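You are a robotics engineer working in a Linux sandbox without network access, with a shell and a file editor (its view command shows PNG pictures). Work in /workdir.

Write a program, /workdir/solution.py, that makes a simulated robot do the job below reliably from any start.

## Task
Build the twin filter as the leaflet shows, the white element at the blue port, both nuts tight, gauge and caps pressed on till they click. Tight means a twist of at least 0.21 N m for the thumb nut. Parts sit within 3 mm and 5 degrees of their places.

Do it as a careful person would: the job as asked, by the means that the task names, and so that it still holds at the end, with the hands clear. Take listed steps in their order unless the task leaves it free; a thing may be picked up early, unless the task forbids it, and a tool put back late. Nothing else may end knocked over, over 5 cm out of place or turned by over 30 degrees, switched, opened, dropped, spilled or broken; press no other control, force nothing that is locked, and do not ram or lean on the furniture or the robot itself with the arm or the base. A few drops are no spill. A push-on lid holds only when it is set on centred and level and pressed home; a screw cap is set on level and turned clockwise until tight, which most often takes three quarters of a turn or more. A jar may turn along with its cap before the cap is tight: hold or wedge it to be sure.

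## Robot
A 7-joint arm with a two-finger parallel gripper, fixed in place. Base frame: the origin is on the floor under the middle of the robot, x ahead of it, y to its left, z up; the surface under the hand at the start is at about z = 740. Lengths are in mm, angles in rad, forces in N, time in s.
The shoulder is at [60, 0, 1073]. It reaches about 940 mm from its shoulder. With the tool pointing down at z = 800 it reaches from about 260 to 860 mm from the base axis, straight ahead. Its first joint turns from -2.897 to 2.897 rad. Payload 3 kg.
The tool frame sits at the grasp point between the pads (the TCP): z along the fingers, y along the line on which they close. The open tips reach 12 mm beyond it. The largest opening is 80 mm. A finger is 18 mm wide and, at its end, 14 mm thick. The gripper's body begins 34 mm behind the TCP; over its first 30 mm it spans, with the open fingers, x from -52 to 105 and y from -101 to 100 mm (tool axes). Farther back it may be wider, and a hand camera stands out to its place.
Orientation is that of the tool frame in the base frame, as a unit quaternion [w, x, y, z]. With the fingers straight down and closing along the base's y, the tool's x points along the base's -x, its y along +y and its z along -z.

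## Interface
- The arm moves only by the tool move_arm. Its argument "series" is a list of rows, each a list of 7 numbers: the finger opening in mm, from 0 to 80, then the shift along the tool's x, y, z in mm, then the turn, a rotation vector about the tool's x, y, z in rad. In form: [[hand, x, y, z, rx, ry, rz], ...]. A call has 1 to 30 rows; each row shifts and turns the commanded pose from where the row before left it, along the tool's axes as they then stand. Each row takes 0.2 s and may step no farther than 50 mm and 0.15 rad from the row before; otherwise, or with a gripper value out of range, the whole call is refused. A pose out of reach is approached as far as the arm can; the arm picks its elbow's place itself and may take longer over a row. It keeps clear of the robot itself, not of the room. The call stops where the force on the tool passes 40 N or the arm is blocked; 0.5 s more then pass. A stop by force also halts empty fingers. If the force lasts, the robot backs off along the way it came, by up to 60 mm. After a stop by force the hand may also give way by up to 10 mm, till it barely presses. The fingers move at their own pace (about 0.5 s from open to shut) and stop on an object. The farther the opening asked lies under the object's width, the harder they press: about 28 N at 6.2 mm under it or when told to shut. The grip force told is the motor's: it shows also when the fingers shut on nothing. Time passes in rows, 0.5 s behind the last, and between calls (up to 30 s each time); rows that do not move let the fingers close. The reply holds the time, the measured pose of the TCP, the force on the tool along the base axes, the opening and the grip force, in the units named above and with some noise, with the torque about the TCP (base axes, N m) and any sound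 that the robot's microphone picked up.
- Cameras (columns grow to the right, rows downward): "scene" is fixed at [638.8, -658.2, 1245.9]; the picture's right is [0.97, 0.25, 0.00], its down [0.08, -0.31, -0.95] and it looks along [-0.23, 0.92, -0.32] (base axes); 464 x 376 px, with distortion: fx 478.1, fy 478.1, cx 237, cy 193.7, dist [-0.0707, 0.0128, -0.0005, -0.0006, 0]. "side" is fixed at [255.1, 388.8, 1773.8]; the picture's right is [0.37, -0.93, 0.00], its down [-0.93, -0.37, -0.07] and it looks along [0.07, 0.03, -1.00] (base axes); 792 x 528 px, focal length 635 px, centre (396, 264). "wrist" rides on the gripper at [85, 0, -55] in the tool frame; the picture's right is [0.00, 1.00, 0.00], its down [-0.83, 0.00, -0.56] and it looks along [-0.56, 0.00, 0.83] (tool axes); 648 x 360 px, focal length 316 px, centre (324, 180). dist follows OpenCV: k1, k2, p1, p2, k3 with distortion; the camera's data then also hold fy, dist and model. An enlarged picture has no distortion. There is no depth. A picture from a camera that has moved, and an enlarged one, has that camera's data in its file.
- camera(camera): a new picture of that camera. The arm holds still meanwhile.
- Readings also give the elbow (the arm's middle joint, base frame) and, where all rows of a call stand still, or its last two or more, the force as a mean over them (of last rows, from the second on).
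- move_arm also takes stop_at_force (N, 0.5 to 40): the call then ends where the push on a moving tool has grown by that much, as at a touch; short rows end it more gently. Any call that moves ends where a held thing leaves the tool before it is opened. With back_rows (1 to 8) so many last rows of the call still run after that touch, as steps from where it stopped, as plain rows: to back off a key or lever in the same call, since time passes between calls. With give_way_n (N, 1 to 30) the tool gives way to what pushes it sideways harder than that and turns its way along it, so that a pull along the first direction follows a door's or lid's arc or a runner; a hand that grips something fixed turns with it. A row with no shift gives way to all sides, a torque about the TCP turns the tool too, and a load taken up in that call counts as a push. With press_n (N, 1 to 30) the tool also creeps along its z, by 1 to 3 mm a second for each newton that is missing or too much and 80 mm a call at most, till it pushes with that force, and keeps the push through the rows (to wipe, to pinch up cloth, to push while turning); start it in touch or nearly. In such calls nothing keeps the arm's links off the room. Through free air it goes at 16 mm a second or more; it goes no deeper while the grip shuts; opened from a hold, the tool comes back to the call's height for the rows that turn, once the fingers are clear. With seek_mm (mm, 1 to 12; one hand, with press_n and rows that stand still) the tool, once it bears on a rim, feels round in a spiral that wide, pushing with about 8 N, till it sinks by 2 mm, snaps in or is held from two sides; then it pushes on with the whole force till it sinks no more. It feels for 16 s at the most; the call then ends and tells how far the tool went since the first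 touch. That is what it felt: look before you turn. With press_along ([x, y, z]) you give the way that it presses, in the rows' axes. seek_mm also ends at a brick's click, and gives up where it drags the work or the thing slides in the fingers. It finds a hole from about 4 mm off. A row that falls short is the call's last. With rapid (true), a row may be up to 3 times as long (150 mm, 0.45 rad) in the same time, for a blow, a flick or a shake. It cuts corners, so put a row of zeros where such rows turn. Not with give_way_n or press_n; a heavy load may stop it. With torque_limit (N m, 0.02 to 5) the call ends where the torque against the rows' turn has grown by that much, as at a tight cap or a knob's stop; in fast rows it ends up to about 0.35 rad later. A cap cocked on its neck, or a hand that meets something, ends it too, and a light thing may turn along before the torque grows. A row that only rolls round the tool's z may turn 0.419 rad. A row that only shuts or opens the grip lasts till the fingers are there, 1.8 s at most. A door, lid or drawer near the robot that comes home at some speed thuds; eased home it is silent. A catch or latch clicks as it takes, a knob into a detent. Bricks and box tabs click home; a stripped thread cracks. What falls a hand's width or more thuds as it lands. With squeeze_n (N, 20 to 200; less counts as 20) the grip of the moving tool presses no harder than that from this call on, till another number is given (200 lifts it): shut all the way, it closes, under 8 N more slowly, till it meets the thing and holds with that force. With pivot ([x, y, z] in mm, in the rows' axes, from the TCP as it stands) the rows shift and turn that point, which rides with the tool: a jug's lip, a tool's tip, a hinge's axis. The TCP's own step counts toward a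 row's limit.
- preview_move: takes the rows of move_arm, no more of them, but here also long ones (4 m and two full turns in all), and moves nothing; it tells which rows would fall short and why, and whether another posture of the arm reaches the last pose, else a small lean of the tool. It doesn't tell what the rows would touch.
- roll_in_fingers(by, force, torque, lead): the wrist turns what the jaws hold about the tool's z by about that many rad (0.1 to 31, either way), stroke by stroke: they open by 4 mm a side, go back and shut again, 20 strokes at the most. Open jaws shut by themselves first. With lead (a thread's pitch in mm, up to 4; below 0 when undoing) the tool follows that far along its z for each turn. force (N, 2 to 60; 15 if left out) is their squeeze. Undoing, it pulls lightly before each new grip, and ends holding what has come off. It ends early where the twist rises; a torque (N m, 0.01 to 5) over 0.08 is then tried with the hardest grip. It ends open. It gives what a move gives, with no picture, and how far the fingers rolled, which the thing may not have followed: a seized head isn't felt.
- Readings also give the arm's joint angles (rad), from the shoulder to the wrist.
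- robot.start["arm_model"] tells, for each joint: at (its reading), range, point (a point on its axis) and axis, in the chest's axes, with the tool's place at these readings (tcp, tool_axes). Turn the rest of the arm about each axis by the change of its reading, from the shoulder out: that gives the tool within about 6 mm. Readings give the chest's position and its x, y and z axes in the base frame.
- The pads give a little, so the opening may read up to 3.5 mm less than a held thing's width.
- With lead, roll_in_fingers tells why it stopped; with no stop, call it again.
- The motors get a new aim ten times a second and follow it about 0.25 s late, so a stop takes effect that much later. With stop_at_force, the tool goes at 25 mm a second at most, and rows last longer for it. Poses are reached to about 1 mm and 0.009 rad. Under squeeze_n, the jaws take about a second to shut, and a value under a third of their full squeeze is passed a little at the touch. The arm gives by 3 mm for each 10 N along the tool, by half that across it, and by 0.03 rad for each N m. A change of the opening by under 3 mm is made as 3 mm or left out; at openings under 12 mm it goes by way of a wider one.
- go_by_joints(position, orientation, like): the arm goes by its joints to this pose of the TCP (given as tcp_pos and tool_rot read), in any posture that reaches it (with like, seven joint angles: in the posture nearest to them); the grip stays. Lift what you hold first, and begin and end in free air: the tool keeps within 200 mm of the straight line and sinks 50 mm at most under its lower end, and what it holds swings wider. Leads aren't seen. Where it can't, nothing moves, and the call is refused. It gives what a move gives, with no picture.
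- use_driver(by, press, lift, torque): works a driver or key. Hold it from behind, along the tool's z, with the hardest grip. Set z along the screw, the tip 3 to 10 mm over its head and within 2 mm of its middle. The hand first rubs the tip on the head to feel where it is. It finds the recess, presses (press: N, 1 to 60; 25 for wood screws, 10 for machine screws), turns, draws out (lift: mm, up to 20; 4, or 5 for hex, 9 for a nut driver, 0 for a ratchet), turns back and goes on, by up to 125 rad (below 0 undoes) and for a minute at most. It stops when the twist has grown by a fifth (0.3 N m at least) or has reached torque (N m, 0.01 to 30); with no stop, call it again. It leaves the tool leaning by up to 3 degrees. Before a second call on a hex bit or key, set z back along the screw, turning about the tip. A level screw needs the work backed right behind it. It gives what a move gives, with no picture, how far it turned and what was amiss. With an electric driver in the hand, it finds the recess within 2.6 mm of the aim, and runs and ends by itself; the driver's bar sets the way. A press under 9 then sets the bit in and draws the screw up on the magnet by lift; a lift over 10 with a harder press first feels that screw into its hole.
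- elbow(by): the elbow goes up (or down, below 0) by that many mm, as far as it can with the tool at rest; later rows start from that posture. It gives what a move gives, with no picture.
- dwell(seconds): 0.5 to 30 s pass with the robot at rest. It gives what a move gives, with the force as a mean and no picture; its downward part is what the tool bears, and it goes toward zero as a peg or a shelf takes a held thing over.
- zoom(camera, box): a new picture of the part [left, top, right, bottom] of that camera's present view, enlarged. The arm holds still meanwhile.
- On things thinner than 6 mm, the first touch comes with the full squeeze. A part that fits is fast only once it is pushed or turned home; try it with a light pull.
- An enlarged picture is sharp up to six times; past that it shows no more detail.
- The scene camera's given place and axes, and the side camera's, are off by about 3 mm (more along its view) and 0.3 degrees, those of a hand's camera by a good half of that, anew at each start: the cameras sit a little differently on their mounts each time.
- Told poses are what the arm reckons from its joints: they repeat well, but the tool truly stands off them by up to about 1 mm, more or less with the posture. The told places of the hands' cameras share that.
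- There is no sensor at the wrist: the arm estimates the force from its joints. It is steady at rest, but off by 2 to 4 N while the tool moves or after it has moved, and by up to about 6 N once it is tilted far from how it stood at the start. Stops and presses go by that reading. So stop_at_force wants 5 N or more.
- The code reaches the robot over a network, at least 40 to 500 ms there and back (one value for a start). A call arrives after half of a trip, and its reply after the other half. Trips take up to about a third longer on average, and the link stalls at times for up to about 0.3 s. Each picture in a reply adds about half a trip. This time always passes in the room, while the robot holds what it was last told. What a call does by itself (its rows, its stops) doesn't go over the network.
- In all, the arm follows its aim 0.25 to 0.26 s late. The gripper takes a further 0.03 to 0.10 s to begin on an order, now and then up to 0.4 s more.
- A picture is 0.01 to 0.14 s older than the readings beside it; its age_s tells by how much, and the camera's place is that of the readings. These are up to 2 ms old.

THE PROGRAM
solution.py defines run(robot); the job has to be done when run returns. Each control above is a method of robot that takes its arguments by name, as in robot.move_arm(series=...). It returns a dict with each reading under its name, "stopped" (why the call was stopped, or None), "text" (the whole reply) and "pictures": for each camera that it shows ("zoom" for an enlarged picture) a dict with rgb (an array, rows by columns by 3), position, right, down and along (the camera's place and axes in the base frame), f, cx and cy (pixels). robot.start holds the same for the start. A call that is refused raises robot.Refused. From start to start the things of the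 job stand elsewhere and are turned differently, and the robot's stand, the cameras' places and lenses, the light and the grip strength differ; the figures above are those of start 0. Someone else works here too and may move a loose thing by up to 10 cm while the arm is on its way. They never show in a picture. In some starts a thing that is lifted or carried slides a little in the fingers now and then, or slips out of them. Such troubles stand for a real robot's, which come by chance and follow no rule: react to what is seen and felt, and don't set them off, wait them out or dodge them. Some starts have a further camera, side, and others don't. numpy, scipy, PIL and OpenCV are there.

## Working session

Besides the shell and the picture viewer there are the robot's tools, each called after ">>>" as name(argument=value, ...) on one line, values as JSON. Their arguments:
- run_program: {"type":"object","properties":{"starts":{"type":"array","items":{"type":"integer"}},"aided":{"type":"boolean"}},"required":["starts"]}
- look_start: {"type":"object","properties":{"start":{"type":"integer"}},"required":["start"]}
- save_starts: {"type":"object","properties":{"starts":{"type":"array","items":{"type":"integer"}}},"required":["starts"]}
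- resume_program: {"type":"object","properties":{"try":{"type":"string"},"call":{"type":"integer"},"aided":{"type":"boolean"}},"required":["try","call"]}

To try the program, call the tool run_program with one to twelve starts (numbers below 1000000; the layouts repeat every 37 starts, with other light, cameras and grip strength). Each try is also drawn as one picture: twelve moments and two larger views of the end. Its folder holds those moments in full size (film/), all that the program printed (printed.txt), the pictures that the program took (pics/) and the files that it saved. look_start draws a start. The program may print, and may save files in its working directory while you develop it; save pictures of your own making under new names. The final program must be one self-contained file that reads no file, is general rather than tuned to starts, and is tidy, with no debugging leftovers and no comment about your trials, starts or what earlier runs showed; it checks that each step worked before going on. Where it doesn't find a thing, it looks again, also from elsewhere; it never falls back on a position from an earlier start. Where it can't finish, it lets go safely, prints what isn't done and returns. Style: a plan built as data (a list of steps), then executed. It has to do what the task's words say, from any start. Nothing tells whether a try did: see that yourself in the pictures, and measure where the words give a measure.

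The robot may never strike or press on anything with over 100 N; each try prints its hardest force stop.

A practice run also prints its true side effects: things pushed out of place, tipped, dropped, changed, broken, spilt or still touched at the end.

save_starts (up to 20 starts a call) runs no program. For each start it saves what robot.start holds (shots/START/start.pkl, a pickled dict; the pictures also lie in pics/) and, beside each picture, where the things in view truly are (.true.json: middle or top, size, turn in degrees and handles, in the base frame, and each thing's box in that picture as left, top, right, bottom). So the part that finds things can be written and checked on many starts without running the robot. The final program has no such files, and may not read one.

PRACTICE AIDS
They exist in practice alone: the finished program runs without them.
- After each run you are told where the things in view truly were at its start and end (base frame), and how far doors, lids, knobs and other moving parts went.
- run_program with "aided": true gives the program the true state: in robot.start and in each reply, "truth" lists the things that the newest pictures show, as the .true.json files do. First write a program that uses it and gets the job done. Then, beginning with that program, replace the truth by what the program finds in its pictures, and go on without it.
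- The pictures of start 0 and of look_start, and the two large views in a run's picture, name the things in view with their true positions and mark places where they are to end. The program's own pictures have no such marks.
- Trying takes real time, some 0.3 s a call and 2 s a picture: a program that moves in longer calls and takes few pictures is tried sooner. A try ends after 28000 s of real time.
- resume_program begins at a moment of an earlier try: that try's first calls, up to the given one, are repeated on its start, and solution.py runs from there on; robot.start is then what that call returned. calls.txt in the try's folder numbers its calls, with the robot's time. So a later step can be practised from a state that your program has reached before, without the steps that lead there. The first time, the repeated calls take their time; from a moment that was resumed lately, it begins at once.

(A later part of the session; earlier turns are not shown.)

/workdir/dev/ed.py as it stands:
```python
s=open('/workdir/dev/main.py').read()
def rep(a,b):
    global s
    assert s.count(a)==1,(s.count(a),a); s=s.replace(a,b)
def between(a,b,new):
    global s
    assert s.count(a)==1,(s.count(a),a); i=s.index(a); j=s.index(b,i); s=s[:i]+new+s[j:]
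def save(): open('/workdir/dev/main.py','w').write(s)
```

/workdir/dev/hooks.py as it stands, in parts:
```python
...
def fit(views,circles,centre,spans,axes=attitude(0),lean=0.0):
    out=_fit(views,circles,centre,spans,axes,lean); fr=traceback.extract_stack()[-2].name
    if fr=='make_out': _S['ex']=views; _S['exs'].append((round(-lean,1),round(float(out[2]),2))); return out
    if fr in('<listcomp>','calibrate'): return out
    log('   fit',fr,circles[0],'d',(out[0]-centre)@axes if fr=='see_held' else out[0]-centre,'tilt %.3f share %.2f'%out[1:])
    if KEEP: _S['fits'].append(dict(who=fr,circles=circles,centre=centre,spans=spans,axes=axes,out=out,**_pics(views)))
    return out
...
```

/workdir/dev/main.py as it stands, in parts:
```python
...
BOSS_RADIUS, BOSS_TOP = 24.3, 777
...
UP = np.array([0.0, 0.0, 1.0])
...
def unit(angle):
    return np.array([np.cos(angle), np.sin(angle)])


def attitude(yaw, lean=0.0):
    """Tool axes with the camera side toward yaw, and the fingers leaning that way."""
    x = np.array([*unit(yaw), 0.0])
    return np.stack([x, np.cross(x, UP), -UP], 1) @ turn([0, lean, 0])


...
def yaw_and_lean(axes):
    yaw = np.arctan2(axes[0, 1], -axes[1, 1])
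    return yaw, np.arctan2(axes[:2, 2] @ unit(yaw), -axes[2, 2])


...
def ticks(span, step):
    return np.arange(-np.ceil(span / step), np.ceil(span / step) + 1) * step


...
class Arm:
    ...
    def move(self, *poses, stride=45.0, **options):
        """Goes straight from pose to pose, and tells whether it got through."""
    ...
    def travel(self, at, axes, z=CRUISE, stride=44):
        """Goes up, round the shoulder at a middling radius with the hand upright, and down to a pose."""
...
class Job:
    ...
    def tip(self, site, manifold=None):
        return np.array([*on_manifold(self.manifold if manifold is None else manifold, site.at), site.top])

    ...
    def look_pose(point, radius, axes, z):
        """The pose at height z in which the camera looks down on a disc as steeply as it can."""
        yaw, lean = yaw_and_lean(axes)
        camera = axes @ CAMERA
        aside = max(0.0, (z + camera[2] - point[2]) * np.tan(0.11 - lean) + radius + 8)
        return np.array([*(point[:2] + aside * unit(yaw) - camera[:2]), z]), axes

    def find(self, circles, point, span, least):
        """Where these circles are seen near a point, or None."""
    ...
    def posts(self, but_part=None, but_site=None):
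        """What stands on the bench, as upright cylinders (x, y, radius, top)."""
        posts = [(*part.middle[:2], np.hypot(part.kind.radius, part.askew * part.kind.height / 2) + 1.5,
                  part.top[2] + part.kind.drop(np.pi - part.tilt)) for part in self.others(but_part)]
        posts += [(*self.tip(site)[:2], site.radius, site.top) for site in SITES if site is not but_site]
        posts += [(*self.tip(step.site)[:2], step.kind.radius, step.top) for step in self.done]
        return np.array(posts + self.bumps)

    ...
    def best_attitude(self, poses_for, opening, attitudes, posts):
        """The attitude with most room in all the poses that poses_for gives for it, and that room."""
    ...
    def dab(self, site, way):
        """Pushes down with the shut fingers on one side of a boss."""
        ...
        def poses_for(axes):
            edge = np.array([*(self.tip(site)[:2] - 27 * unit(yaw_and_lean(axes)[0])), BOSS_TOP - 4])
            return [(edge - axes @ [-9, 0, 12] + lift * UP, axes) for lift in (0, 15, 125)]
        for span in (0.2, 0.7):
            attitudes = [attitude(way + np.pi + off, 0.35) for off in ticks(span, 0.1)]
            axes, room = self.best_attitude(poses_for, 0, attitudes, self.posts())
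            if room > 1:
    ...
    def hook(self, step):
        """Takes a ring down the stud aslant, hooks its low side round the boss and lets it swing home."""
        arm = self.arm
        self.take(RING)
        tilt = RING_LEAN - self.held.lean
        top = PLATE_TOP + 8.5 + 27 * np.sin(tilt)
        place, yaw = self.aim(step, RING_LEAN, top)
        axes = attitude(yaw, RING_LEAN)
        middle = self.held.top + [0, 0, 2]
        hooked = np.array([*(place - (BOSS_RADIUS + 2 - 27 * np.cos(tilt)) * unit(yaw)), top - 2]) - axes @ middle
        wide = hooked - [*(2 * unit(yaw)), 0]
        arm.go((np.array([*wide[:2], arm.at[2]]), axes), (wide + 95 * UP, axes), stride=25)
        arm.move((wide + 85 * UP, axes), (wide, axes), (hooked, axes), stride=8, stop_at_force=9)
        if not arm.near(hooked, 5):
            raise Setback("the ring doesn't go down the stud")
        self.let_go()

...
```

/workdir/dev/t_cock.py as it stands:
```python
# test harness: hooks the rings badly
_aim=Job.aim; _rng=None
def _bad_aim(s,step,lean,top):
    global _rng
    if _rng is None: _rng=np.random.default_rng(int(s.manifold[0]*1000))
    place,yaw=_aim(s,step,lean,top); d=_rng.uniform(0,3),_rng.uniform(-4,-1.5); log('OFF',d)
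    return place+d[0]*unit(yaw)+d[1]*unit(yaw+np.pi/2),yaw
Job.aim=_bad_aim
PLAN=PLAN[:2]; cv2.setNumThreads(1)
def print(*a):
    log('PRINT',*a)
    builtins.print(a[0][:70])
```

```bash
cd /workdir/runs; grep -v "genexpr" 024_start5/log.txt | cut -c1-200 | head -44
```

```text
   0.0 STEP #0 seal ring stud at the blue port None
  41.5 cal [525.25 136.75   4.71] -> [524.09 136.01   4.7 ] [ 0.27  1.05 -1.81  1.34 -0.35 -0.27] truth d [-0.09  0.99] z [740.0, 863.0] tilt 0
  41.5 survey cpu 15.5 15 []
  41.5   att r/twist/lean [632.     2.56   0.  ] room 19.2
  41.5   att r/twist/lean [571.91  -0.39   0.  ] room 0.5
  41.5   att r/twist/lean [555.82  -1.48   0.  ] room 13.9
  63.3    fit find (27, 2) d [-0.7 -0.2  0. ] tilt 0.000 share 1.04
  65.4    fit find (27, 2) d [0.3 0.  0. ] tilt 0.000 share 0.87
  68.5    #44 move {'stop_at_force': 5} [671.4 155.8 762. ] F [-0.1, 0.2, 2.3] gap 16.0  
  70.0    #45 move  [671.5 156.  761.7] F [-0.2, 0.1, 1.4] gap 4.5  
  70.0    fit see_held (27, 2) d [-1.4  0.8  0.5] tilt 0.000 share 0.76
  70.0   grasped [ 0.72 26.8   4.65] lean -0.00 top z 757.0 truth d [-0.51  0.58] z [753.0, 757.0] tilt 0
  70.0   att r/twist/lean [539.04   1.78   0.6 ] room 11.9
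  74.5    fit see_held (27, 2) d [-1.1  0.3  0.8] tilt 0.000 share 0.81
  74.5   held [ 0.72 26.8   4.65] lean -0.00 top z 897.3 truth d [-0.21  1.3 ] z [876.0, 914.0] tilt 34
  74.5    fit find (22.5, 0) d [0. 0. 0.] tilt 0.000 share 0.92
  74.5 OFF (2.953550000254138, -1.7143099883702226)
  81.1    #51 move {'stop_at_force': 9} [552.6 212.  792.3] F [-1.4, -0.2, 1.8] gap 4.5 stopped in row 14: the force on the tool passed it 
  82.3    #52 move  [553.  212.1 792.3] F [-0.7, 0.3, 1.7] gap 13.1  
  87.1    fit high_side (27, 2) d [-0.9  1.1  0. ] tilt 0.000 share 0.82
  87.1   HIGH None truth d [-0.81  1.15] z [766.0, 770.0] tilt 0
  90.5    fit on_site (27, 2) d [-0.9  0.9 -3.4] tilt 0.000 share 0.84
  90.5   SITE seal ring 0.6 truth d [-0.81  1.15] z [766.0, 770.0] tilt 0
  90.5 STEP #62 seal ring stud at the red port [0.344, 0.126, 0.087, 2.36, -0.024, 0.661, -1.731]
  90.5   att r/twist/lean [594.16   2.67   0.  ] room 23.2
  93.3    fit find (27, 2) d [0.2 0.5 0. ] tilt 0.000 share 1.04
  95.4    fit find (27, 2) d [-0.2 -0.2  0. ] tilt 0.000 share 0.87
  98.3    #68 move {'stop_at_force': 5} [649.1  80.6 760.5] F [0.4, -0.4, 0.3] gap 16.5  
  99.6    #69 move  [649.1  80.6 760.6] F [0.2, -0.6, 0.5] gap 4.2  
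  99.6    fit see_held (27, 2) d [-1.3  0.7  0.2] tilt -0.007 share 0.75
  99.6   grasped [-0.19 26.8   3.6 ] lean 0.00 top z 757.0 truth d [-0.14  0.66] z [753.0, 758.0] tilt 1
  99.6   att r/twist/lean [507.6    1.19   0.6 ] room 11.6
 105.0    fit see_held (27, 2) d [-0.5  0.3 -0.2] tilt 0.000 share 0.78
 105.0   held [-0.19 26.8   3.6 ] lean 0.00 top z 897.5 truth d [0.29 0.91] z [878.0, 915.0] tilt 35
 105.0    fit find (22.5, 0) d [-0.4  0.2  0. ] tilt 0.000 share 0.84
 105.0 OFF (0.6430166884038157, -3.4282639246164797)
 111.5    #75 move {'stop_at_force': 9} [559.8  83.4 792.3] F [-0.7, 2.3, 4.4] gap 4.3  
 112.7    #76 move  [560.3  82.3 792.5] F [1.7, 0.5, 2.6] gap 12.8  
 117.7    fit high_side (27, 2) d [-1.9  1.6  0. ] tilt 0.000 share 0.86
 117.7   HIGH 5.46 truth d [-2.16  1.05] z [764.0, 781.0] tilt 10
 117.7   att r/twist/lean [498.11  -0.76   0.35] room 5.6
 127.9    #83 move {'stop_at_force': 12} [553.5  67.6 802.9] F [1.1, 0.0, 1.8] gap 0.0  
 130.5    #84 move {'stop_at_force': 8} [553.8  67.6 789.6] F [0.9, -0.4, 2.9] gap 0.0 stopped in row 8: the force on the tool changed by 
 135.1    fit high_side (27, 2) d [-1.6 -0.8  0. ] tilt 0.000 share 0.80
```

```bash
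cd /workdir/dev; python - <<'E'
from ed import *
rep('''            edge = np.array([*(self.tip(site)[:2] - 27 * unit(yaw_and_lean(axes)[0])), BOSS_TOP - 4])
            return [(edge - axes @ [-9, 0, 12] + lift * UP, axes) for lift in (0, 15, 125)]
        for span in (0.2, 0.7):
            attitudes = [attitude(way + np.pi + off, 0.35) for off in ticks(span, 0.1)]
''','''            yaw, lean = yaw_and_lean(axes)
            edge = np.array([*(self.tip(site)[:2] - 27 * np.sign(lean) * unit(yaw)), BOSS_TOP - 4])
            return [(edge - axes @ [-9 * np.sign(lean), 0, 12] + lift * UP, axes) for lift in (0, 15, 125)]
        for yaw, lean, span in ((way + np.pi, 0.35, 0.3), (way, -0.55, 0.3), (way + np.pi, 0.35, 0.8)):
            attitudes = [attitude(yaw + off, lean) for off in ticks(span, 0.1)]
''')
rep('''        arm.move((wide + 85 * UP, axes), (wide, axes), (hooked, axes), stride=8, stop_at_force=9)
''','''        if arm.move((wide + 85 * UP, axes), (wide + 6 * UP, axes), stride=8, stop_at_force=9):
            arm.move((wide, axes), (hooked, axes), stride=2, stop_at_force=9)
''')
save()
E
sed -i "s/if fr in('<listcomp>','calibrate'): return out/if fr in('<listcomp>','calibrate','<genexpr>'): return out/" hooks.py
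cat main.py hooks.py t_cock.py > ../solution.py
```

```text
(no output)
```

>>> run_program(starts=[1,5,38,12], aided=true)

```text
start 1: the program ran to its end; ended at 123 s after 91 calls; force stops 0; side effects: none; picture: runs/025_start1/film.png
truly, at the start (base frame, mm): filter manifold middle [284.0, 460.0, 802.0], turned 174.0 degrees; seal ring middle [404.0, 646.0, 755.0], turned -64.0 degrees; support core middle [231.0, 659.0, 767.0], turned 110.0 degrees; white filter element middle [453.0, 367.0, 767.0], turned 122.0 degrees; polished tube middle [37.0, 780.0, 775.0], turned -127.0 degrees; tube lid middle [94.0, 595.0, 748.0], turned -169.0 degrees; seal ring middle [438.0, 576.0, 755.0], turned -64.0 degrees; support core middle [623.0, 234.0, 767.0], turned 161.0 degrees; black filter element middle [123.0, 716.0, 767.0], turned -100.0 degrees; polished tube middle [504.0, 288.0, 775.0], turned -65.0 degrees; tube lid middle [375.0, 249.0, 748.0], turned 118.0 degrees; thumb nut middle [196.0, 747.0, 749.0], turned 116.0 degrees; blue port cap middle [358.0, 713.0, 751.0], turned 47.0 degrees; thumb nut middle [553.0, 376.0, 749.0], turned 113.0 degrees; red port cap middle [545.0, 521.0, 751.0], turned 98.0 degrees; pressure gauge middle [632.0, 357.0, 756.0], turned 162.0 degrees
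truly, at the end (base frame, mm): filter manifold middle [283.0, 461.0, 802.0], turned 174.0 degrees; seal ring middle [227.0, 455.0, 768.0], turned -102.0 degrees; support core middle [231.0, 659.0, 767.0], turned 110.0 degrees; white filter element middle [453.0, 367.0, 767.0], turned 122.0 degrees; polished tube middle [37.0, 780.0, 775.0], turned -127.0 degrees; tube lid middle [94.0, 595.0, 748.0], turned -169.0 degrees; seal ring middle [337.0, 444.0, 768.0], turned -66.0 degrees; support core middle [623.0, 234.0, 767.0], turned 161.0 degrees; black filter element middle [123.0, 716.0, 767.0], turned -100.0 degrees; polished tube middle [504.0, 288.0, 775.0], turned -65.0 degrees; tube lid middle [375.0, 249.0, 748.0], turned 118.0 degrees; thumb nut middle [196.0, 747.0, 749.0], turned 116.0 degrees; blue port cap middle [358.0, 713.0, 751.0], turned 47.0 degrees; thumb nut middle [553.0, 376.0, 749.0], turned 113.0 degrees; red port cap middle [545.0, 521.0, 751.0], turned 98.0 degrees; pressure gauge middle [632.0, 357.0, 756.0], turned 162.0 degrees

start 5: the program ran to its end; ended at 145 s after 98 calls; force stops 0; side effects: none; picture: runs/025_start5/film.png
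truly, at the start (base frame, mm): filter manifold middle [524.0, 137.0, 802.0], turned -91.0 degrees; seal ring middle [664.0, 131.0, 755.0], turned -107.0 degrees; support core middle [406.0, 221.0, 767.0], turned 2.0 degrees; white filter element middle [595.0, -117.0, 767.0], turned 120.0 degrees; polished tube middle [713.0, 330.0, 775.0], turned 18.0 degrees; tube lid middle [496.0, 477.0, 748.0], turned -12.0 degrees; seal ring middle [640.0, 56.0, 755.0], turned -107.0 degrees; support core middle [467.0, -79.0, 767.0], turned 36.0 degrees; black filter element middle [481.0, 341.0, 767.0], turned -32.0 degrees; polished tube middle [698.0, -325.0, 775.0], turned 119.0 degrees; tube lid middle [409.0, -203.0, 748.0], turned 41.0 degrees; thumb nut middle [630.0, 308.0, 749.0], turned -116.0 degrees; blue port cap middle [648.0, 227.0, 751.0], turned -1.0 degrees; thumb nut middle [755.0, -124.0, 749.0], turned 49.0 degrees; red port cap middle [636.0, -30.0, 751.0], turned 132.0 degrees; pressure gauge middle [512.0, -253.0, 756.0], turned 105.0 degrees
truly, at the end (base frame, mm): filter manifold middle [522.0, 135.0, 802.0], turned -91.0 degrees; seal ring middle [535.0, 190.0, 768.0], turned -142.0 degrees; support core middle [406.0, 221.0, 767.0], turned 2.0 degrees; white filter element middle [595.0, -117.0, 767.0], turned 120.0 degrees; polished tube middle [713.0, 330.0, 775.0], turned 18.0 degrees; tube lid middle [496.0, 477.0, 748.0], turned -12.0 degrees; seal ring middle [532.0, 81.0, 768.0], turned 171.0 degrees; support core middle [467.0, -79.0, 767.0], turned 36.0 degrees; black filter element middle [481.0, 341.0, 767.0], turned -32.0 degrees; polished tube middle [698.0, -325.0, 775.0], turned 119.0 degrees; tube lid middle [409.0, -203.0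, 748.0], turned 41.0 degrees; thumb nut middle [630.0, 308.0, 749.0], turned -116.0 degrees; blue port cap middle [648.0, 227.0, 751.0], turned -1.0 degrees; thumb nut middle [755.0, -124.0, 749.0], turned 49.0 degrees; red port cap middle [636.0, -30.0, 751.0], turned 132.0 degrees; pressure gauge middle [512.0, -253.0, 756.0], turned 105.0 degrees

start 38: the program ran to its end; ended at 149 s after 101 calls; force stops 0; side effects: none; picture: runs/025_start38/film.png
truly, at the start (base frame, mm): filter manifold middle [284.0, 460.0, 802.0], turned 174.0 degrees; seal ring middle [404.0, 646.0, 755.0], turned -64.0 degrees; support core middle [231.0, 659.0, 767.0], turned 110.0 degrees; white filter element middle [453.0, 367.0, 767.0], turned 122.0 degrees; polished tube middle [37.0, 780.0, 775.0], turned -127.0 degrees; tube lid middle [94.0, 595.0, 748.0], turned -169.0 degrees; seal ring middle [438.0, 576.0, 755.0], turned -64.0 degrees; support core middle [623.0, 234.0, 767.0], turned 161.0 degrees; black filter element middle [123.0, 716.0, 767.0], turned -100.0 degrees; polished tube middle [504.0, 288.0, 775.0], turned -65.0 degrees; tube lid middle [375.0, 249.0, 748.0], turned 118.0 degrees; thumb nut middle [196.0, 747.0, 749.0], turned 116.0 degrees; blue port cap middle [358.0, 713.0, 751.0], turned 47.0 degrees; thumb nut middle [553.0, 376.0, 749.0], turned 113.0 degrees; red port cap middle [545.0, 521.0, 751.0], turned 98.0 degrees; pressure gauge middle [632.0, 357.0, 756.0], turned 162.0 degrees
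truly, at the end (base frame, mm): filter manifold middle [283.0, 460.0, 802.0], turned 174.0 degrees; seal ring middle [227.0, 454.0, 768.0], turned -105.0 degrees; support core middle [231.0, 659.0, 767.0], turned 110.0 degrees; white filter element middle [453.0, 367.0, 767.0], turned 122.0 degrees; polished tube middle [37.0, 780.0, 775.0], turned -127.0 degrees; tube lid middle [94.0, 595.0, 748.0], turned -169.0 degrees; seal ring middle [337.0, 445.0, 774.0], turned -65.0 degrees; support core middle [623.0, 234.0, 767.0], turned 161.0 degrees; black filter element middle [123.0, 716.0, 767.0], turned -100.0 degrees; polished tube middle [504.0, 288.0, 775.0], turned -65.0 degrees; tube lid middle [375.0, 249.0, 748.0], turned 118.0 degrees; thumb nut middle [196.0, 747.0, 749.0], turned 116.0 degrees; blue port cap middle [358.0, 713.0, 751.0], turned 47.0 degrees; thumb nut middle [553.0, 376.0, 749.0], turned 113.0 degrees; red port cap middle [545.0, 521.0, 751.0], turned 98.0 degrees; pressure gauge middle [632.0, 357.0, 756.0], turned 162.0 degrees

start 12: the program ran to its end; ended at 107 s after 85 calls; force stops 0; side effects: none; picture: runs/025_start12/film.png
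truly, at the start (base frame, mm): filter manifold middle [354.0, 451.0, 802.0], turned 102.0 degrees; seal ring middle [477.0, 630.0, 755.0], turned -59.0 degrees; support core middle [141.0, 516.0, 767.0], turned -162.0 degrees; white filter element middle [515.0, 345.0, 767.0], turned 147.0 degrees; polished tube middle [38.0, 684.0, 775.0], turned 79.0 degrees; tube lid middle [96.0, 801.0, 748.0], turned -81.0 degrees; seal ring middle [518.0, 563.0, 755.0], turned -59.0 degrees; support core middle [479.0, 207.0, 767.0], turned -75.0 degrees; black filter element middle [265.0, 626.0, 767.0], turned 45.0 degrees; polished tube middle [623.0, 353.0, 775.0], turned 76.0 degrees; tube lid middle [603.0, 190.0, 748.0], turned 162.0 degrees; thumb nut middle [213.0, 777.0, 749.0], turned 99.0 degrees; blue port cap middle [354.0, 749.0, 751.0], turned -28.0 degrees; thumb nut middle [645.0, 274.0, 749.0], turned 42.0 degrees; red port cap middle [661.0, 497.0, 751.0], turned 108.0 degrees; pressure gauge middle [786.0, 354.0, 756.0], turned 87.0 degrees
truly, at the end (base frame, mm): filter manifold middle [353.0, 451.0, 802.0], turned 102.0 degrees; seal ring middle [330.0, 503.0, 768.0], turned -48.0 degrees; support core middle [141.0, 516.0, 767.0], turned -162.0 degrees; white filter element middle [515.0, 345.0, 767.0], turned 147.0 degrees; polished tube middle [38.0, 684.0, 775.0], turned 79.0 degrees; tube lid middle [96.0, 801.0, 748.0], turned -81.0 degrees; seal ring middle [352.0, 395.0, 768.0], turned -49.0 degrees; support core middle [479.0, 207.0, 767.0], turned -75.0 degrees; black filter element middle [265.0, 626.0, 767.0], turned 45.0 degrees; polished tube middle [623.0, 353.0, 775.0], turned 76.0 degrees; tube lid middle [603.0, 190.0, 748.0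], turned 162.0 degrees; thumb nut middle [213.0, 777.0, 749.0], turned 99.0 degrees; blue port cap middle [354.0, 749.0, 751.0], turned -28.0 degrees; thumb nut middle [645.0, 274.0, 749.0], turned 42.0 degrees; red port cap middle [661.0, 497.0, 751.0], turned 108.0 degrees; pressure gauge middle [786.0, 354.0, 756.0], turned 87.0 degrees
```

```bash
cd /workdir/runs; for d in 025_*; do echo $d; grep -E "OFF|SITE|PRINT|HIGH|force': [89]|0.[35]5\]|Trace|Error" $d/log.txt | cut -c1-170; done
```

```text
025_start1
  75.2 OFF (1.9038572162718337, -1.940638702747259)
  81.0    #52 move {'stop_at_force': 9} [356.4 422.9 798.8] F [0.9, -1.7, -1.6] gap 4.2  
  82.4    #53 move {'stop_at_force': 9} [355.5 422.2 794.2] F [4.4, -2.1, -3.3] gap 4.2  
  88.8   HIGH None truth d [-1.35  1.23] z [766.0, 770.0] tilt 0
  91.5   SITE seal ring 2.1 truth d [-1.35  1.23] z [766.0, 770.0] tilt 0
 104.8 OFF (2.937689981004776, -3.8816890537236683)
 110.4    #77 move {'stop_at_force': 9} [230.  429.1 798.3] F [0.1, -1.7, -2.3] gap 4.2  
 112.0    #78 move {'stop_at_force': 9} [229.1 428.9 793.3] F [4.6, -2.8, -1.5] gap 4.2  
 118.0   HIGH None truth d [-1.94  1.98] z [766.0, 770.0] tilt 0
 120.8   SITE seal ring 2.0 truth d [-1.94  1.98] z [766.0, 770.0] tilt 0
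025_start12
  59.6 OFF (1.8920112862968215, -2.1247609699449987)
  65.3    #46 move {'stop_at_force': 9} [375.2 383.  798.6] F [1.9, -3.1, -1.0] gap 4.2  
  66.9    #47 move {'stop_at_force': 9} [374.2 382.4 792.6] F [4.2, -2.0, 0.0] gap 4.2  
  72.7   HIGH None truth d [-0.78 -1.45] z [766.0, 770.0] tilt 0
  75.4   SITE seal ring 2.0 truth d [-0.78 -1.45] z [766.0, 770.0] tilt 0
  88.9 OFF (1.2841871784251473, -1.6880137829774293)
  94.7    #71 move {'stop_at_force': 9} [353.6 491.2 797.8] F [2.7, -1.9, -0.6] gap 4.2  
  96.1    #72 move {'stop_at_force': 9} [351.3 490.3 792.8] F [5.5, -0.7, -0.6] gap 4.2  
 101.8   HIGH None truth d [-0.07 -1.14] z [766.0, 770.0] tilt 0
 104.7   SITE seal ring 1.5 truth d [-0.07 -1.14] z [766.0, 770.0] tilt 0
025_start38
  84.0 OFF (0.6070125163069503, -3.951969818900788)
  90.6    #52 move {'stop_at_force': 9} [355.7 424.3 797.8] F [0.1, -0.8, 0.0] gap 4.3  
  92.2    #53 move {'stop_at_force': 9} [354.1 423.9 793.5] F [2.4, -0.3, -0.6] gap 4.3  
  98.8   HIGH 4.68 truth d [-0.84  3.41] z [764.0, 783.0] tilt 12
  98.8   att r/twist/lean [499.63   3.38   0.35] room -inf
  98.8   att r/twist/lean [504.73   0.87  -0.55] room -15.6
  98.8   att r/twist/lean [499.87   2.86   0.35] room -17.0
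 103.3   HIGH 4.68 truth d [-0.84  3.41] z [764.0, 783.0] tilt 12
 103.3   att r/twist/lean [499.63   3.38   0.35] room -inf
 103.3   att r/twist/lean [504.73   0.87  -0.55] room -15.6
 103.3   att r/twist/lean [499.87   2.86   0.35] room -17.0
 107.6   HIGH 4.68 truth d [-0.84  3.41] z [764.0, 783.0] tilt 12
 107.6   att r/twist/lean [499.63   3.38   0.35] room -inf
 107.6   att r/twist/lean [504.73   0.87  -0.55] room -15.6
 107.6   att r/twist/lean [499.87   2.86   0.35] room -17.0
 111.6   SITE seal ring -0.4 truth d [-0.84  3.41] z [764.0, 783.0] tilt 12
 127.2 OFF (0.6431817987674866, -2.3451830688182485)
 133.9    #87 move {'stop_at_force': 9} [230.9 427.  799.5] F [0.3, 0.4, 0.3] gap 4.3  
 135.9    #88 move {'stop_at_force': 9} [227.6 426.3 793. ] F [0.6, 0.9, -0.5] gap 4.3  
 142.5   HIGH None truth d [-0.77  1.6 ] z [766.0, 770.0] tilt 0
 146.4   SITE seal ring 3.0 truth d [-0.77  1.6 ] z [766.0, 770.0] tilt 0
025_start5
  76.0 OFF (0.94595525729004, -3.493932239429297)
  82.1    #51 move {'stop_at_force': 9} [549.6 213.1 799.1] F [-2.6, -0.1, 0.7] gap 4.5  
  83.7    #52 move {'stop_at_force': 9} [551.3 211.4 793.7] F [-5.0, 3.1, 0.6] gap 4.5  
  89.8   HIGH None truth d [-0.74 -0.84] z [766.0, 770.0] tilt 0
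  93.1   SITE seal ring 0.9 truth d [-0.74 -0.84] z [766.0, 770.0] tilt 0
 108.2 OFF (0.3475091633127563, -3.8153988661221185)
 114.2    #76 move {'stop_at_force': 9} [559.5  84.3 798.6] F [-2.1, -0.1, 3.1] gap 4.5  
 115.9    #77 move {'stop_at_force': 9} [558.6  83.1 794.5] F [0.1, 2.9, 1.1] gap 4.5  
 121.7   HIGH 5.07 truth d [-3.86  0.75] z [764.0, 784.0] tilt 12
 121.7   att r/twist/lean [492.6   -1.04   0.35] room 5.6
 134.8    #86 move {'stop_at_force': 8} [548.9  61.7 791.4] F [0.5, -1.0, 2.2] gap 0.0 stopped in row 8: the force on the tool changed by 
 139.0   HIGH None truth d [-2.86  0.75] z [766.0, 770.0] tilt 0
 142.0   SITE seal ring 2.1 truth d [-2.86  0.75] z [766.0, 770.0] tilt 0
```

```bash
cd /workdir/dev; python - <<'E'
from ed import *
between("    def dab(self","    def hook(self",'''    def dab(self, site, way):
        """Pushes down with one fingertip on a side of a boss."""
        arm, plans = self.arm, []
        arm.opening = 46
        spot = np.array([*(self.tip(site)[:2] + 31.5 * unit(way)), BOSS_TOP - 3])
        for fingertip in ([0, -30, 12], [0, 30, 12]):
            def poses_for(axes):
                return [(spot - axes @ fingertip + lift * UP, axes) for lift in (0, 15, 125)]
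            axes, room = self.best_attitude(poses_for, 46, [attitude(way), attitude(way + np.pi)], self.posts())
            plans.append((room, *poses_for(axes)))
        room, down, near, over = max(plans, key=lambda plan: plan[0])
        if room > 1:
            arm.travel(*over)
            if arm.move(near, stride=12, stop_at_force=12):
                arm.move(down, stride=2, stop_at_force=8)

''')
save()
E
sed -i 's/d=_rng.uniform(0,3),_rng.uniform(-4,-1.5)/d=_rng.uniform(0,1),_rng.uniform(-4.2,-3.5)/' t_cock.py
cat main.py hooks.py t_cock.py > ../solution.py
```

```text
(no output)
```

>>> run_program(starts=[5,38,19], aided=true)

```text
start 5: the program ran to its end; ended at 143 s after 98 calls; force stops 0; side effects: none; picture: runs/026_start5/film.png
truly, at the start (base frame, mm): filter manifold middle [524.0, 137.0, 802.0], turned -91.0 degrees; seal ring middle [664.0, 131.0, 755.0], turned -107.0 degrees; support core middle [406.0, 221.0, 767.0], turned 2.0 degrees; white filter element middle [595.0, -117.0, 767.0], turned 120.0 degrees; polished tube middle [713.0, 330.0, 775.0], turned 18.0 degrees; tube lid middle [496.0, 477.0, 748.0], turned -12.0 degrees; seal ring middle [640.0, 56.0, 755.0], turned -107.0 degrees; support core middle [467.0, -79.0, 767.0], turned 36.0 degrees; black filter element middle [481.0, 341.0, 767.0], turned -32.0 degrees; polished tube middle [698.0, -325.0, 775.0], turned 119.0 degrees; tube lid middle [409.0, -203.0, 748.0], turned 41.0 degrees; thumb nut middle [630.0, 308.0, 749.0], turned -116.0 degrees; blue port cap middle [648.0, 227.0, 751.0], turned -1.0 degrees; thumb nut middle [755.0, -124.0, 749.0], turned 49.0 degrees; red port cap middle [636.0, -30.0, 751.0], turned 132.0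 degrees; pressure gauge middle [512.0, -253.0, 756.0], turned 105.0 degrees
truly, at the end (base frame, mm): filter manifold middle [521.0, 135.0, 802.0], turned -91.0 degrees; seal ring middle [534.0, 189.0, 768.0], turned -139.0 degrees; support core middle [406.0, 221.0, 767.0], turned 2.0 degrees; white filter element middle [595.0, -117.0, 767.0], turned 120.0 degrees; polished tube middle [713.0, 330.0, 775.0], turned 18.0 degrees; tube lid middle [496.0, 477.0, 748.0], turned -12.0 degrees; seal ring middle [533.0, 79.0, 768.0], turned 168.0 degrees; support core middle [467.0, -79.0, 767.0], turned 36.0 degrees; black filter element middle [481.0, 341.0, 767.0], turned -32.0 degrees; polished tube middle [698.0, -325.0, 775.0], turned 119.0 degrees; tube lid middle [409.0, -203.0, 748.0], turned 41.0 degrees; thumb nut middle [630.0, 308.0, 749.0], turned -116.0 degrees; blue port cap middle [648.0, 227.0, 751.0], turned -1.0 degrees; thumb nut middle [755.0, -124.0, 749.0], turned 49.0 degrees; red port cap middle [636.0, -30.0, 751.0], turned 132.0 degrees; pressure gauge middle [512.0, -253.0, 756.0], turned 105.0 degrees

start 38: the program ran to its end; ended at 157 s after 100 calls; force stops 0; side effects: none; picture: runs/026_start38/film.png
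truly, at the start (base frame, mm): filter manifold middle [284.0, 460.0, 802.0], turned 174.0 degrees; seal ring middle [404.0, 646.0, 755.0], turned -64.0 degrees; support core middle [231.0, 659.0, 767.0], turned 110.0 degrees; white filter element middle [453.0, 367.0, 767.0], turned 122.0 degrees; polished tube middle [37.0, 780.0, 775.0], turned -127.0 degrees; tube lid middle [94.0, 595.0, 748.0], turned -169.0 degrees; seal ring middle [438.0, 576.0, 755.0], turned -64.0 degrees; support core middle [623.0, 234.0, 767.0], turned 161.0 degrees; black filter element middle [123.0, 716.0, 767.0], turned -100.0 degrees; polished tube middle [504.0, 288.0, 775.0], turned -65.0 degrees; tube lid middle [375.0, 249.0, 748.0], turned 118.0 degrees; thumb nut middle [196.0, 747.0, 749.0], turned 116.0 degrees; blue port cap middle [358.0, 713.0, 751.0], turned 47.0 degrees; thumb nut middle [553.0, 376.0, 749.0], turned 113.0 degrees; red port cap middle [545.0, 521.0, 751.0], turned 98.0 degrees; pressure gauge middle [632.0, 357.0, 756.0], turned 162.0 degrees
truly, at the end (base frame, mm): filter manifold middle [284.0, 460.0, 802.0], turned 174.0 degrees; seal ring middle [228.0, 454.0, 768.0], turned -106.0 degrees; support core middle [231.0, 659.0, 767.0], turned 110.0 degrees; white filter element middle [453.0, 367.0, 767.0], turned 122.0 degrees; polished tube middle [37.0, 780.0, 775.0], turned -127.0 degrees; tube lid middle [94.0, 595.0, 748.0], turned -169.0 degrees; seal ring middle [338.0, 443.0, 768.0], turned -62.0 degrees; support core middle [623.0, 234.0, 767.0], turned 161.0 degrees; black filter element middle [123.0, 716.0, 767.0], turned -100.0 degrees; polished tube middle [504.0, 288.0, 775.0], turned -65.0 degrees; tube lid middle [375.0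, 249.0, 748.0], turned 118.0 degrees; thumb nut middle [196.0, 747.0, 749.0], turned 116.0 degrees; blue port cap middle [358.0, 713.0, 751.0], turned 47.0 degrees; thumb nut middle [553.0, 376.0, 749.0], turned 113.0 degrees; red port cap middle [545.0, 521.0, 751.0], turned 98.0 degrees; pressure gauge middle [632.0, 357.0, 756.0], turned 162.0 degrees

start 19: the program ran to its end; ended at 131 s after 95 calls; force stops 0; side effects: none; picture: runs/026_start19/film.png
truly, at the start (base frame, mm): filter manifold middle [300.0, 392.0, 802.0], turned 105.0 degrees; seal ring middle [406.0, 533.0, 755.0], turned -30.0 degrees; support core middle [284.0, 617.0, 767.0], turned 46.0 degrees; white filter element middle [509.0, 236.0, 767.0], turned -153.0 degrees; polished tube middle [65.0, 772.0, 775.0], turned -136.0 degrees; tube lid middle [3.0, 581.0, 748.0], turned 7.0 degrees; seal ring middle [473.0, 494.0, 755.0], turned -30.0 degrees; support core middle [539.0, 98.0, 767.0], turned -114.0 degrees; black filter element middle [139.0, 594.0, 767.0], turned 41.0 degrees; polished tube middle [440.0, 178.0, 775.0], turned 60.0 degrees; tube lid middle [625.0, 138.0, 748.0], turned -68.0 degrees; thumb nut middle [225.0, 667.0, 749.0], turned 39.0 degrees; blue port cap middle [379.0, 639.0, 751.0], turned 151.0 degrees; thumb nut middle [555.0, 379.0, 749.0], turned 126.0 degrees; red port cap middle [508.0, 337.0, 751.0], turned -74.0 degrees; pressure gauge middle [649.0, 323.0, 756.0], turned 78.0 degrees
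truly, at the end (base frame, mm): filter manifold middle [298.0, 392.0, 802.0], turned 105.0 degrees; seal ring middle [272.0, 442.0, 768.0], turned -22.0 degrees; support core middle [284.0, 617.0, 767.0], turned 46.0 degrees; white filter element middle [509.0, 236.0, 767.0], turned -153.0 degrees; polished tube middle [65.0, 772.0, 775.0], turned -136.0 degrees; tube lid middle [3.0, 581.0, 748.0], turned 7.0 degrees; seal ring middle [300.0, 335.0, 768.0], turned -15.0 degrees; support core middle [539.0, 98.0, 767.0], turned -114.0 degrees; black filter element middle [139.0, 594.0, 767.0], turned 41.0 degrees; polished tube middle [440.0, 178.0, 775.0], turned 60.0 degrees; tube lid middle [625.0, 138.0, 748.0], turned -68.0 degrees; thumb nut middle [225.0, 667.0, 749.0], turned 39.0 degrees; blue port cap middle [379.0, 639.0, 751.0], turned 151.0 degrees; thumb nut middle [555.0, 379.0, 749.0], turned 126.0 degrees; red port cap middle [508.0, 337.0, 751.0], turned -74.0 degrees; pressure gauge middle [649.0, 323.0, 756.0], turned 78.0 degrees
```

```bash
cd /workdir/runs; for d in 026_*; do echo $d; grep -E -A4 "HIGH [0-9]" $d/log.txt | cut -c1-170; grep -E "OFF|SITE|PRINT|HIGH|Trace|Error" $d/log.txt | cut -c1-170; done
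```

```text
026_start19
 112.2   HIGH 5.07 truth d [-2.99 -0.18] z [764.0, 783.0] tilt 11
 112.2   att r/twist/lean [448.65   0.81   0.  ] room 2.0
 112.2   att r/twist/lean [493.9   0.9   0. ] room 6.9
 119.8    #82 move {'stop_at_force': 12} [312.3 424.5 799.6] F [0.5, -0.6, 1.5] gap 46.2  
 122.0    #83 move {'stop_at_force': 8} [313.4 423.6 790.1] F [0.2, 0.5, 1.5] gap 46.2 stopped in row 7: the force on the tool changed by 
  69.2 OFF (0.05996247495543072, -3.8015221543949154)
  82.5   HIGH None truth d [-1.12 -1.63] z [766.0, 770.0] tilt 0
  85.4   SITE seal ring 1.0 truth d [-1.12 -1.63] z [766.0, 770.0] tilt 0
  98.5 OFF (0.7605235406488595, -3.9740014328566926)
 112.2   HIGH 5.07 truth d [-2.99 -0.18] z [764.0, 783.0] tilt 11
 125.5   HIGH None truth d [-1.99 -1.18] z [766.0, 770.0] tilt 0
 128.7   SITE seal ring 0.9 truth d [-1.99 -1.18] z [766.0, 770.0] tilt 0
026_start38
 129.3   HIGH 3.9000000000000004 truth d [0.64 3.42] z [764.0, 783.0] tilt 12
 129.3   att r/twist/lean [441.54   2.71   0.  ] room 6.9
 129.3   att r/twist/lean [441.54  -0.43   0.  ] room 6.9
 143.0    #87 move {'stop_at_force': 12} [227.1 410.  801.2] F [0.4, 0.9, -0.2] gap 46.3  
 145.4    #88 move {'stop_at_force': 8} [225.9 409.  791.7] F [-0.3, 1.7, -0.6] gap 46.3 stopped in row 8: the force on the tool changed by 
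  79.9 OFF (0.8207535133796964, -4.046309243827638)
  94.3   HIGH None truth d [0.2  1.44] z [766.0, 770.0] tilt 0
  98.5   SITE seal ring 1.6 truth d [0.2  1.44] z [766.0, 770.0] tilt 0
 114.1 OFF (0.6151128614928429, -3.6632957517447045)
 129.3   HIGH 3.9000000000000004 truth d [0.64 3.42] z [764.0, 783.0] tilt 12
 150.0   HIGH None truth d [-0.36  1.42] z [766.0, 770.0] tilt 0
 154.0   SITE seal ring 1.8 truth d [-0.36  1.42] z [766.0, 770.0] tilt 0
026_start5
 123.0   HIGH 5.46 truth d [-3.55  1.06] z [764.0, 784.0] tilt 12
 123.0   att r/twist/lean [523.63  -0.97   0.  ] room 6.9
 123.0   att r/twist/lean [523.63   2.17   0.  ] room 6.9
 131.1    #85 move {'stop_at_force': 12} [578.3  77.6 800.4] F [-0.4, -0.3, 0.8] gap 46.4  
 133.5    #86 move {'stop_at_force': 8} [578.   77.7 790.6] F [-0.3, -0.1, 1.5] gap 46.4 stopped in row 8: the force on the tool changed by 
  77.0 OFF (0.013798166824343094, -4.196709099610575)
  90.8   HIGH None truth d [-2.   -1.83] z [766.0, 770.0] tilt 0
  93.9   SITE seal ring 1.8 truth d [-2.   -1.83] z [766.0, 770.0] tilt 0
 109.1 OFF (0.4806962078716601, -3.8836365762830813)
 123.0   HIGH 5.46 truth d [-3.55  1.06] z [764.0, 784.0] tilt 12
 137.1   HIGH None truth d [-1.55 -0.94] z [766.0, 770.0] tilt 0
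 140.5   SITE seal ring 1.8 truth d [-1.55 -0.94] z [766.0, 770.0] tilt 0
```

```bash
cd /workdir/dev; df -h /workdir | tail -1; du -sh ../runs; grep -h "roll" ../runs/022_start0/log.txt ../runs/022_start6/log.txt | cut -c1-330; cat main.py hooks.py > ../solution.py; echo "cv2.setNumThreads(1)" >> ../solution.py
```

```text
/dev/vda        252G  5.0G   77G   7% /
3.5G	../runs
 601.6    #320 roll {'by': 31, 'lead': 1.25, 'torque': 0.35} [276.5 467.  868.1] F [-1.3, 0.1, 2.8] gap 42.6  {'fingers rolled': 19.548, 'strokes': 7}
 662.0    #321 roll {'by': 31, 'lead': 1.25, 'torque': 0.35} [275.9 467.5 865.1] F [-0.8, 1.2, 1.7] gap 42.6  {'fingers rolled': 15.708, 'strokes': 6}
 685.8    #322 roll {'by': 31, 'lead': 1.25, 'torque': 0.35} [276.7 467.2 865. ] F [-2.3, 0.9, 1.3] gap 42.5 the twist at the wrist rose to the torque asked for {'fingers rolled': 2.548, 'strokes': 3}
 767.8    #342 roll {'by': 31, 'lead': 1.25, 'torque': 0.35} [355.8 390.9 868.5] F [-1.3, 2.1, 1.6] gap 42.6  {'fingers rolled': 17.104, 'strokes': 6}
 827.2    #343 roll {'by': 31, 'lead': 1.25, 'torque': 0.35} [355.3 391.5 866.5] F [-2.1, 0.7, 2.1] gap 42.6  {'fingers rolled': 15.708, 'strokes': 6}
 873.0    #344 roll {'by': 31, 'lead': 1.25, 'torque': 0.35} [355.5 391.2 866.3] F [0.9, 0.8, 0.8] gap 43.1 the twist at the wrist rose to the torque asked for {'fingers rolled': 7.802, 'strokes': 5}
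 493.6    #238 roll {'by': 31, 'lead': 1.25, 'torque': 0.35} [445.9 485.2 866.6] F [-1.0, -0.7, -0.6] gap 42.5  {'fingers rolled': 19.199, 'strokes': 7}
 553.3    #239 roll {'by': 31, 'lead': 1.25, 'torque': 0.35} [445.6 486.4 863.5] F [-2.0, -2.5, -0.5] gap 42.5  {'fingers rolled': 15.708, 'strokes': 6}
 577.9    #240 roll {'by': 31, 'lead': 1.25, 'torque': 0.35} [446.4 485.4 862.4] F [-0.6, 0.7, -0.3] gap 42.5 it turns too hard, or the strokes slip, at about 0.30 N m {'fingers rolled': 2.443, 'strokes': 3}
 599.6    #241 roll {'by': 31, 'lead': 1.25, 'torque': 0.35} [445.7 485.6 862. ] F [0.0, -2.6, -1.4] gap 42.8 the twist at the wrist rose to the torque asked for {'fingers rolled': 0.489, 'strokes': 2}
 694.8    #261 roll {'by': 31, 'lead': 1.25, 'torque': 0.35} [526.4 411.8 868. ] F [-0.3, -0.1, -1.6] gap 45.7  {'fingers rolled': 18.675, 'strokes': 7}
 754.5    #262 roll {'by': 31, 'lead': 1.25, 'torque': 0.35} [526.7 411.6 865.6] F [0.3, -0.8, -1.9] gap 42.5  {'fingers rolled': 15.708, 'strokes': 6}
 797.3    #263 roll {'by': 31, 'lead': 1.25, 'torque': 0.35} [526.  410.9 865.5] F [0.6, -0.7, -0.1] gap 42.5 the twist at the wrist rose to the torque asked for {'fingers rolled': 4.346, 'strokes': 5}
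```

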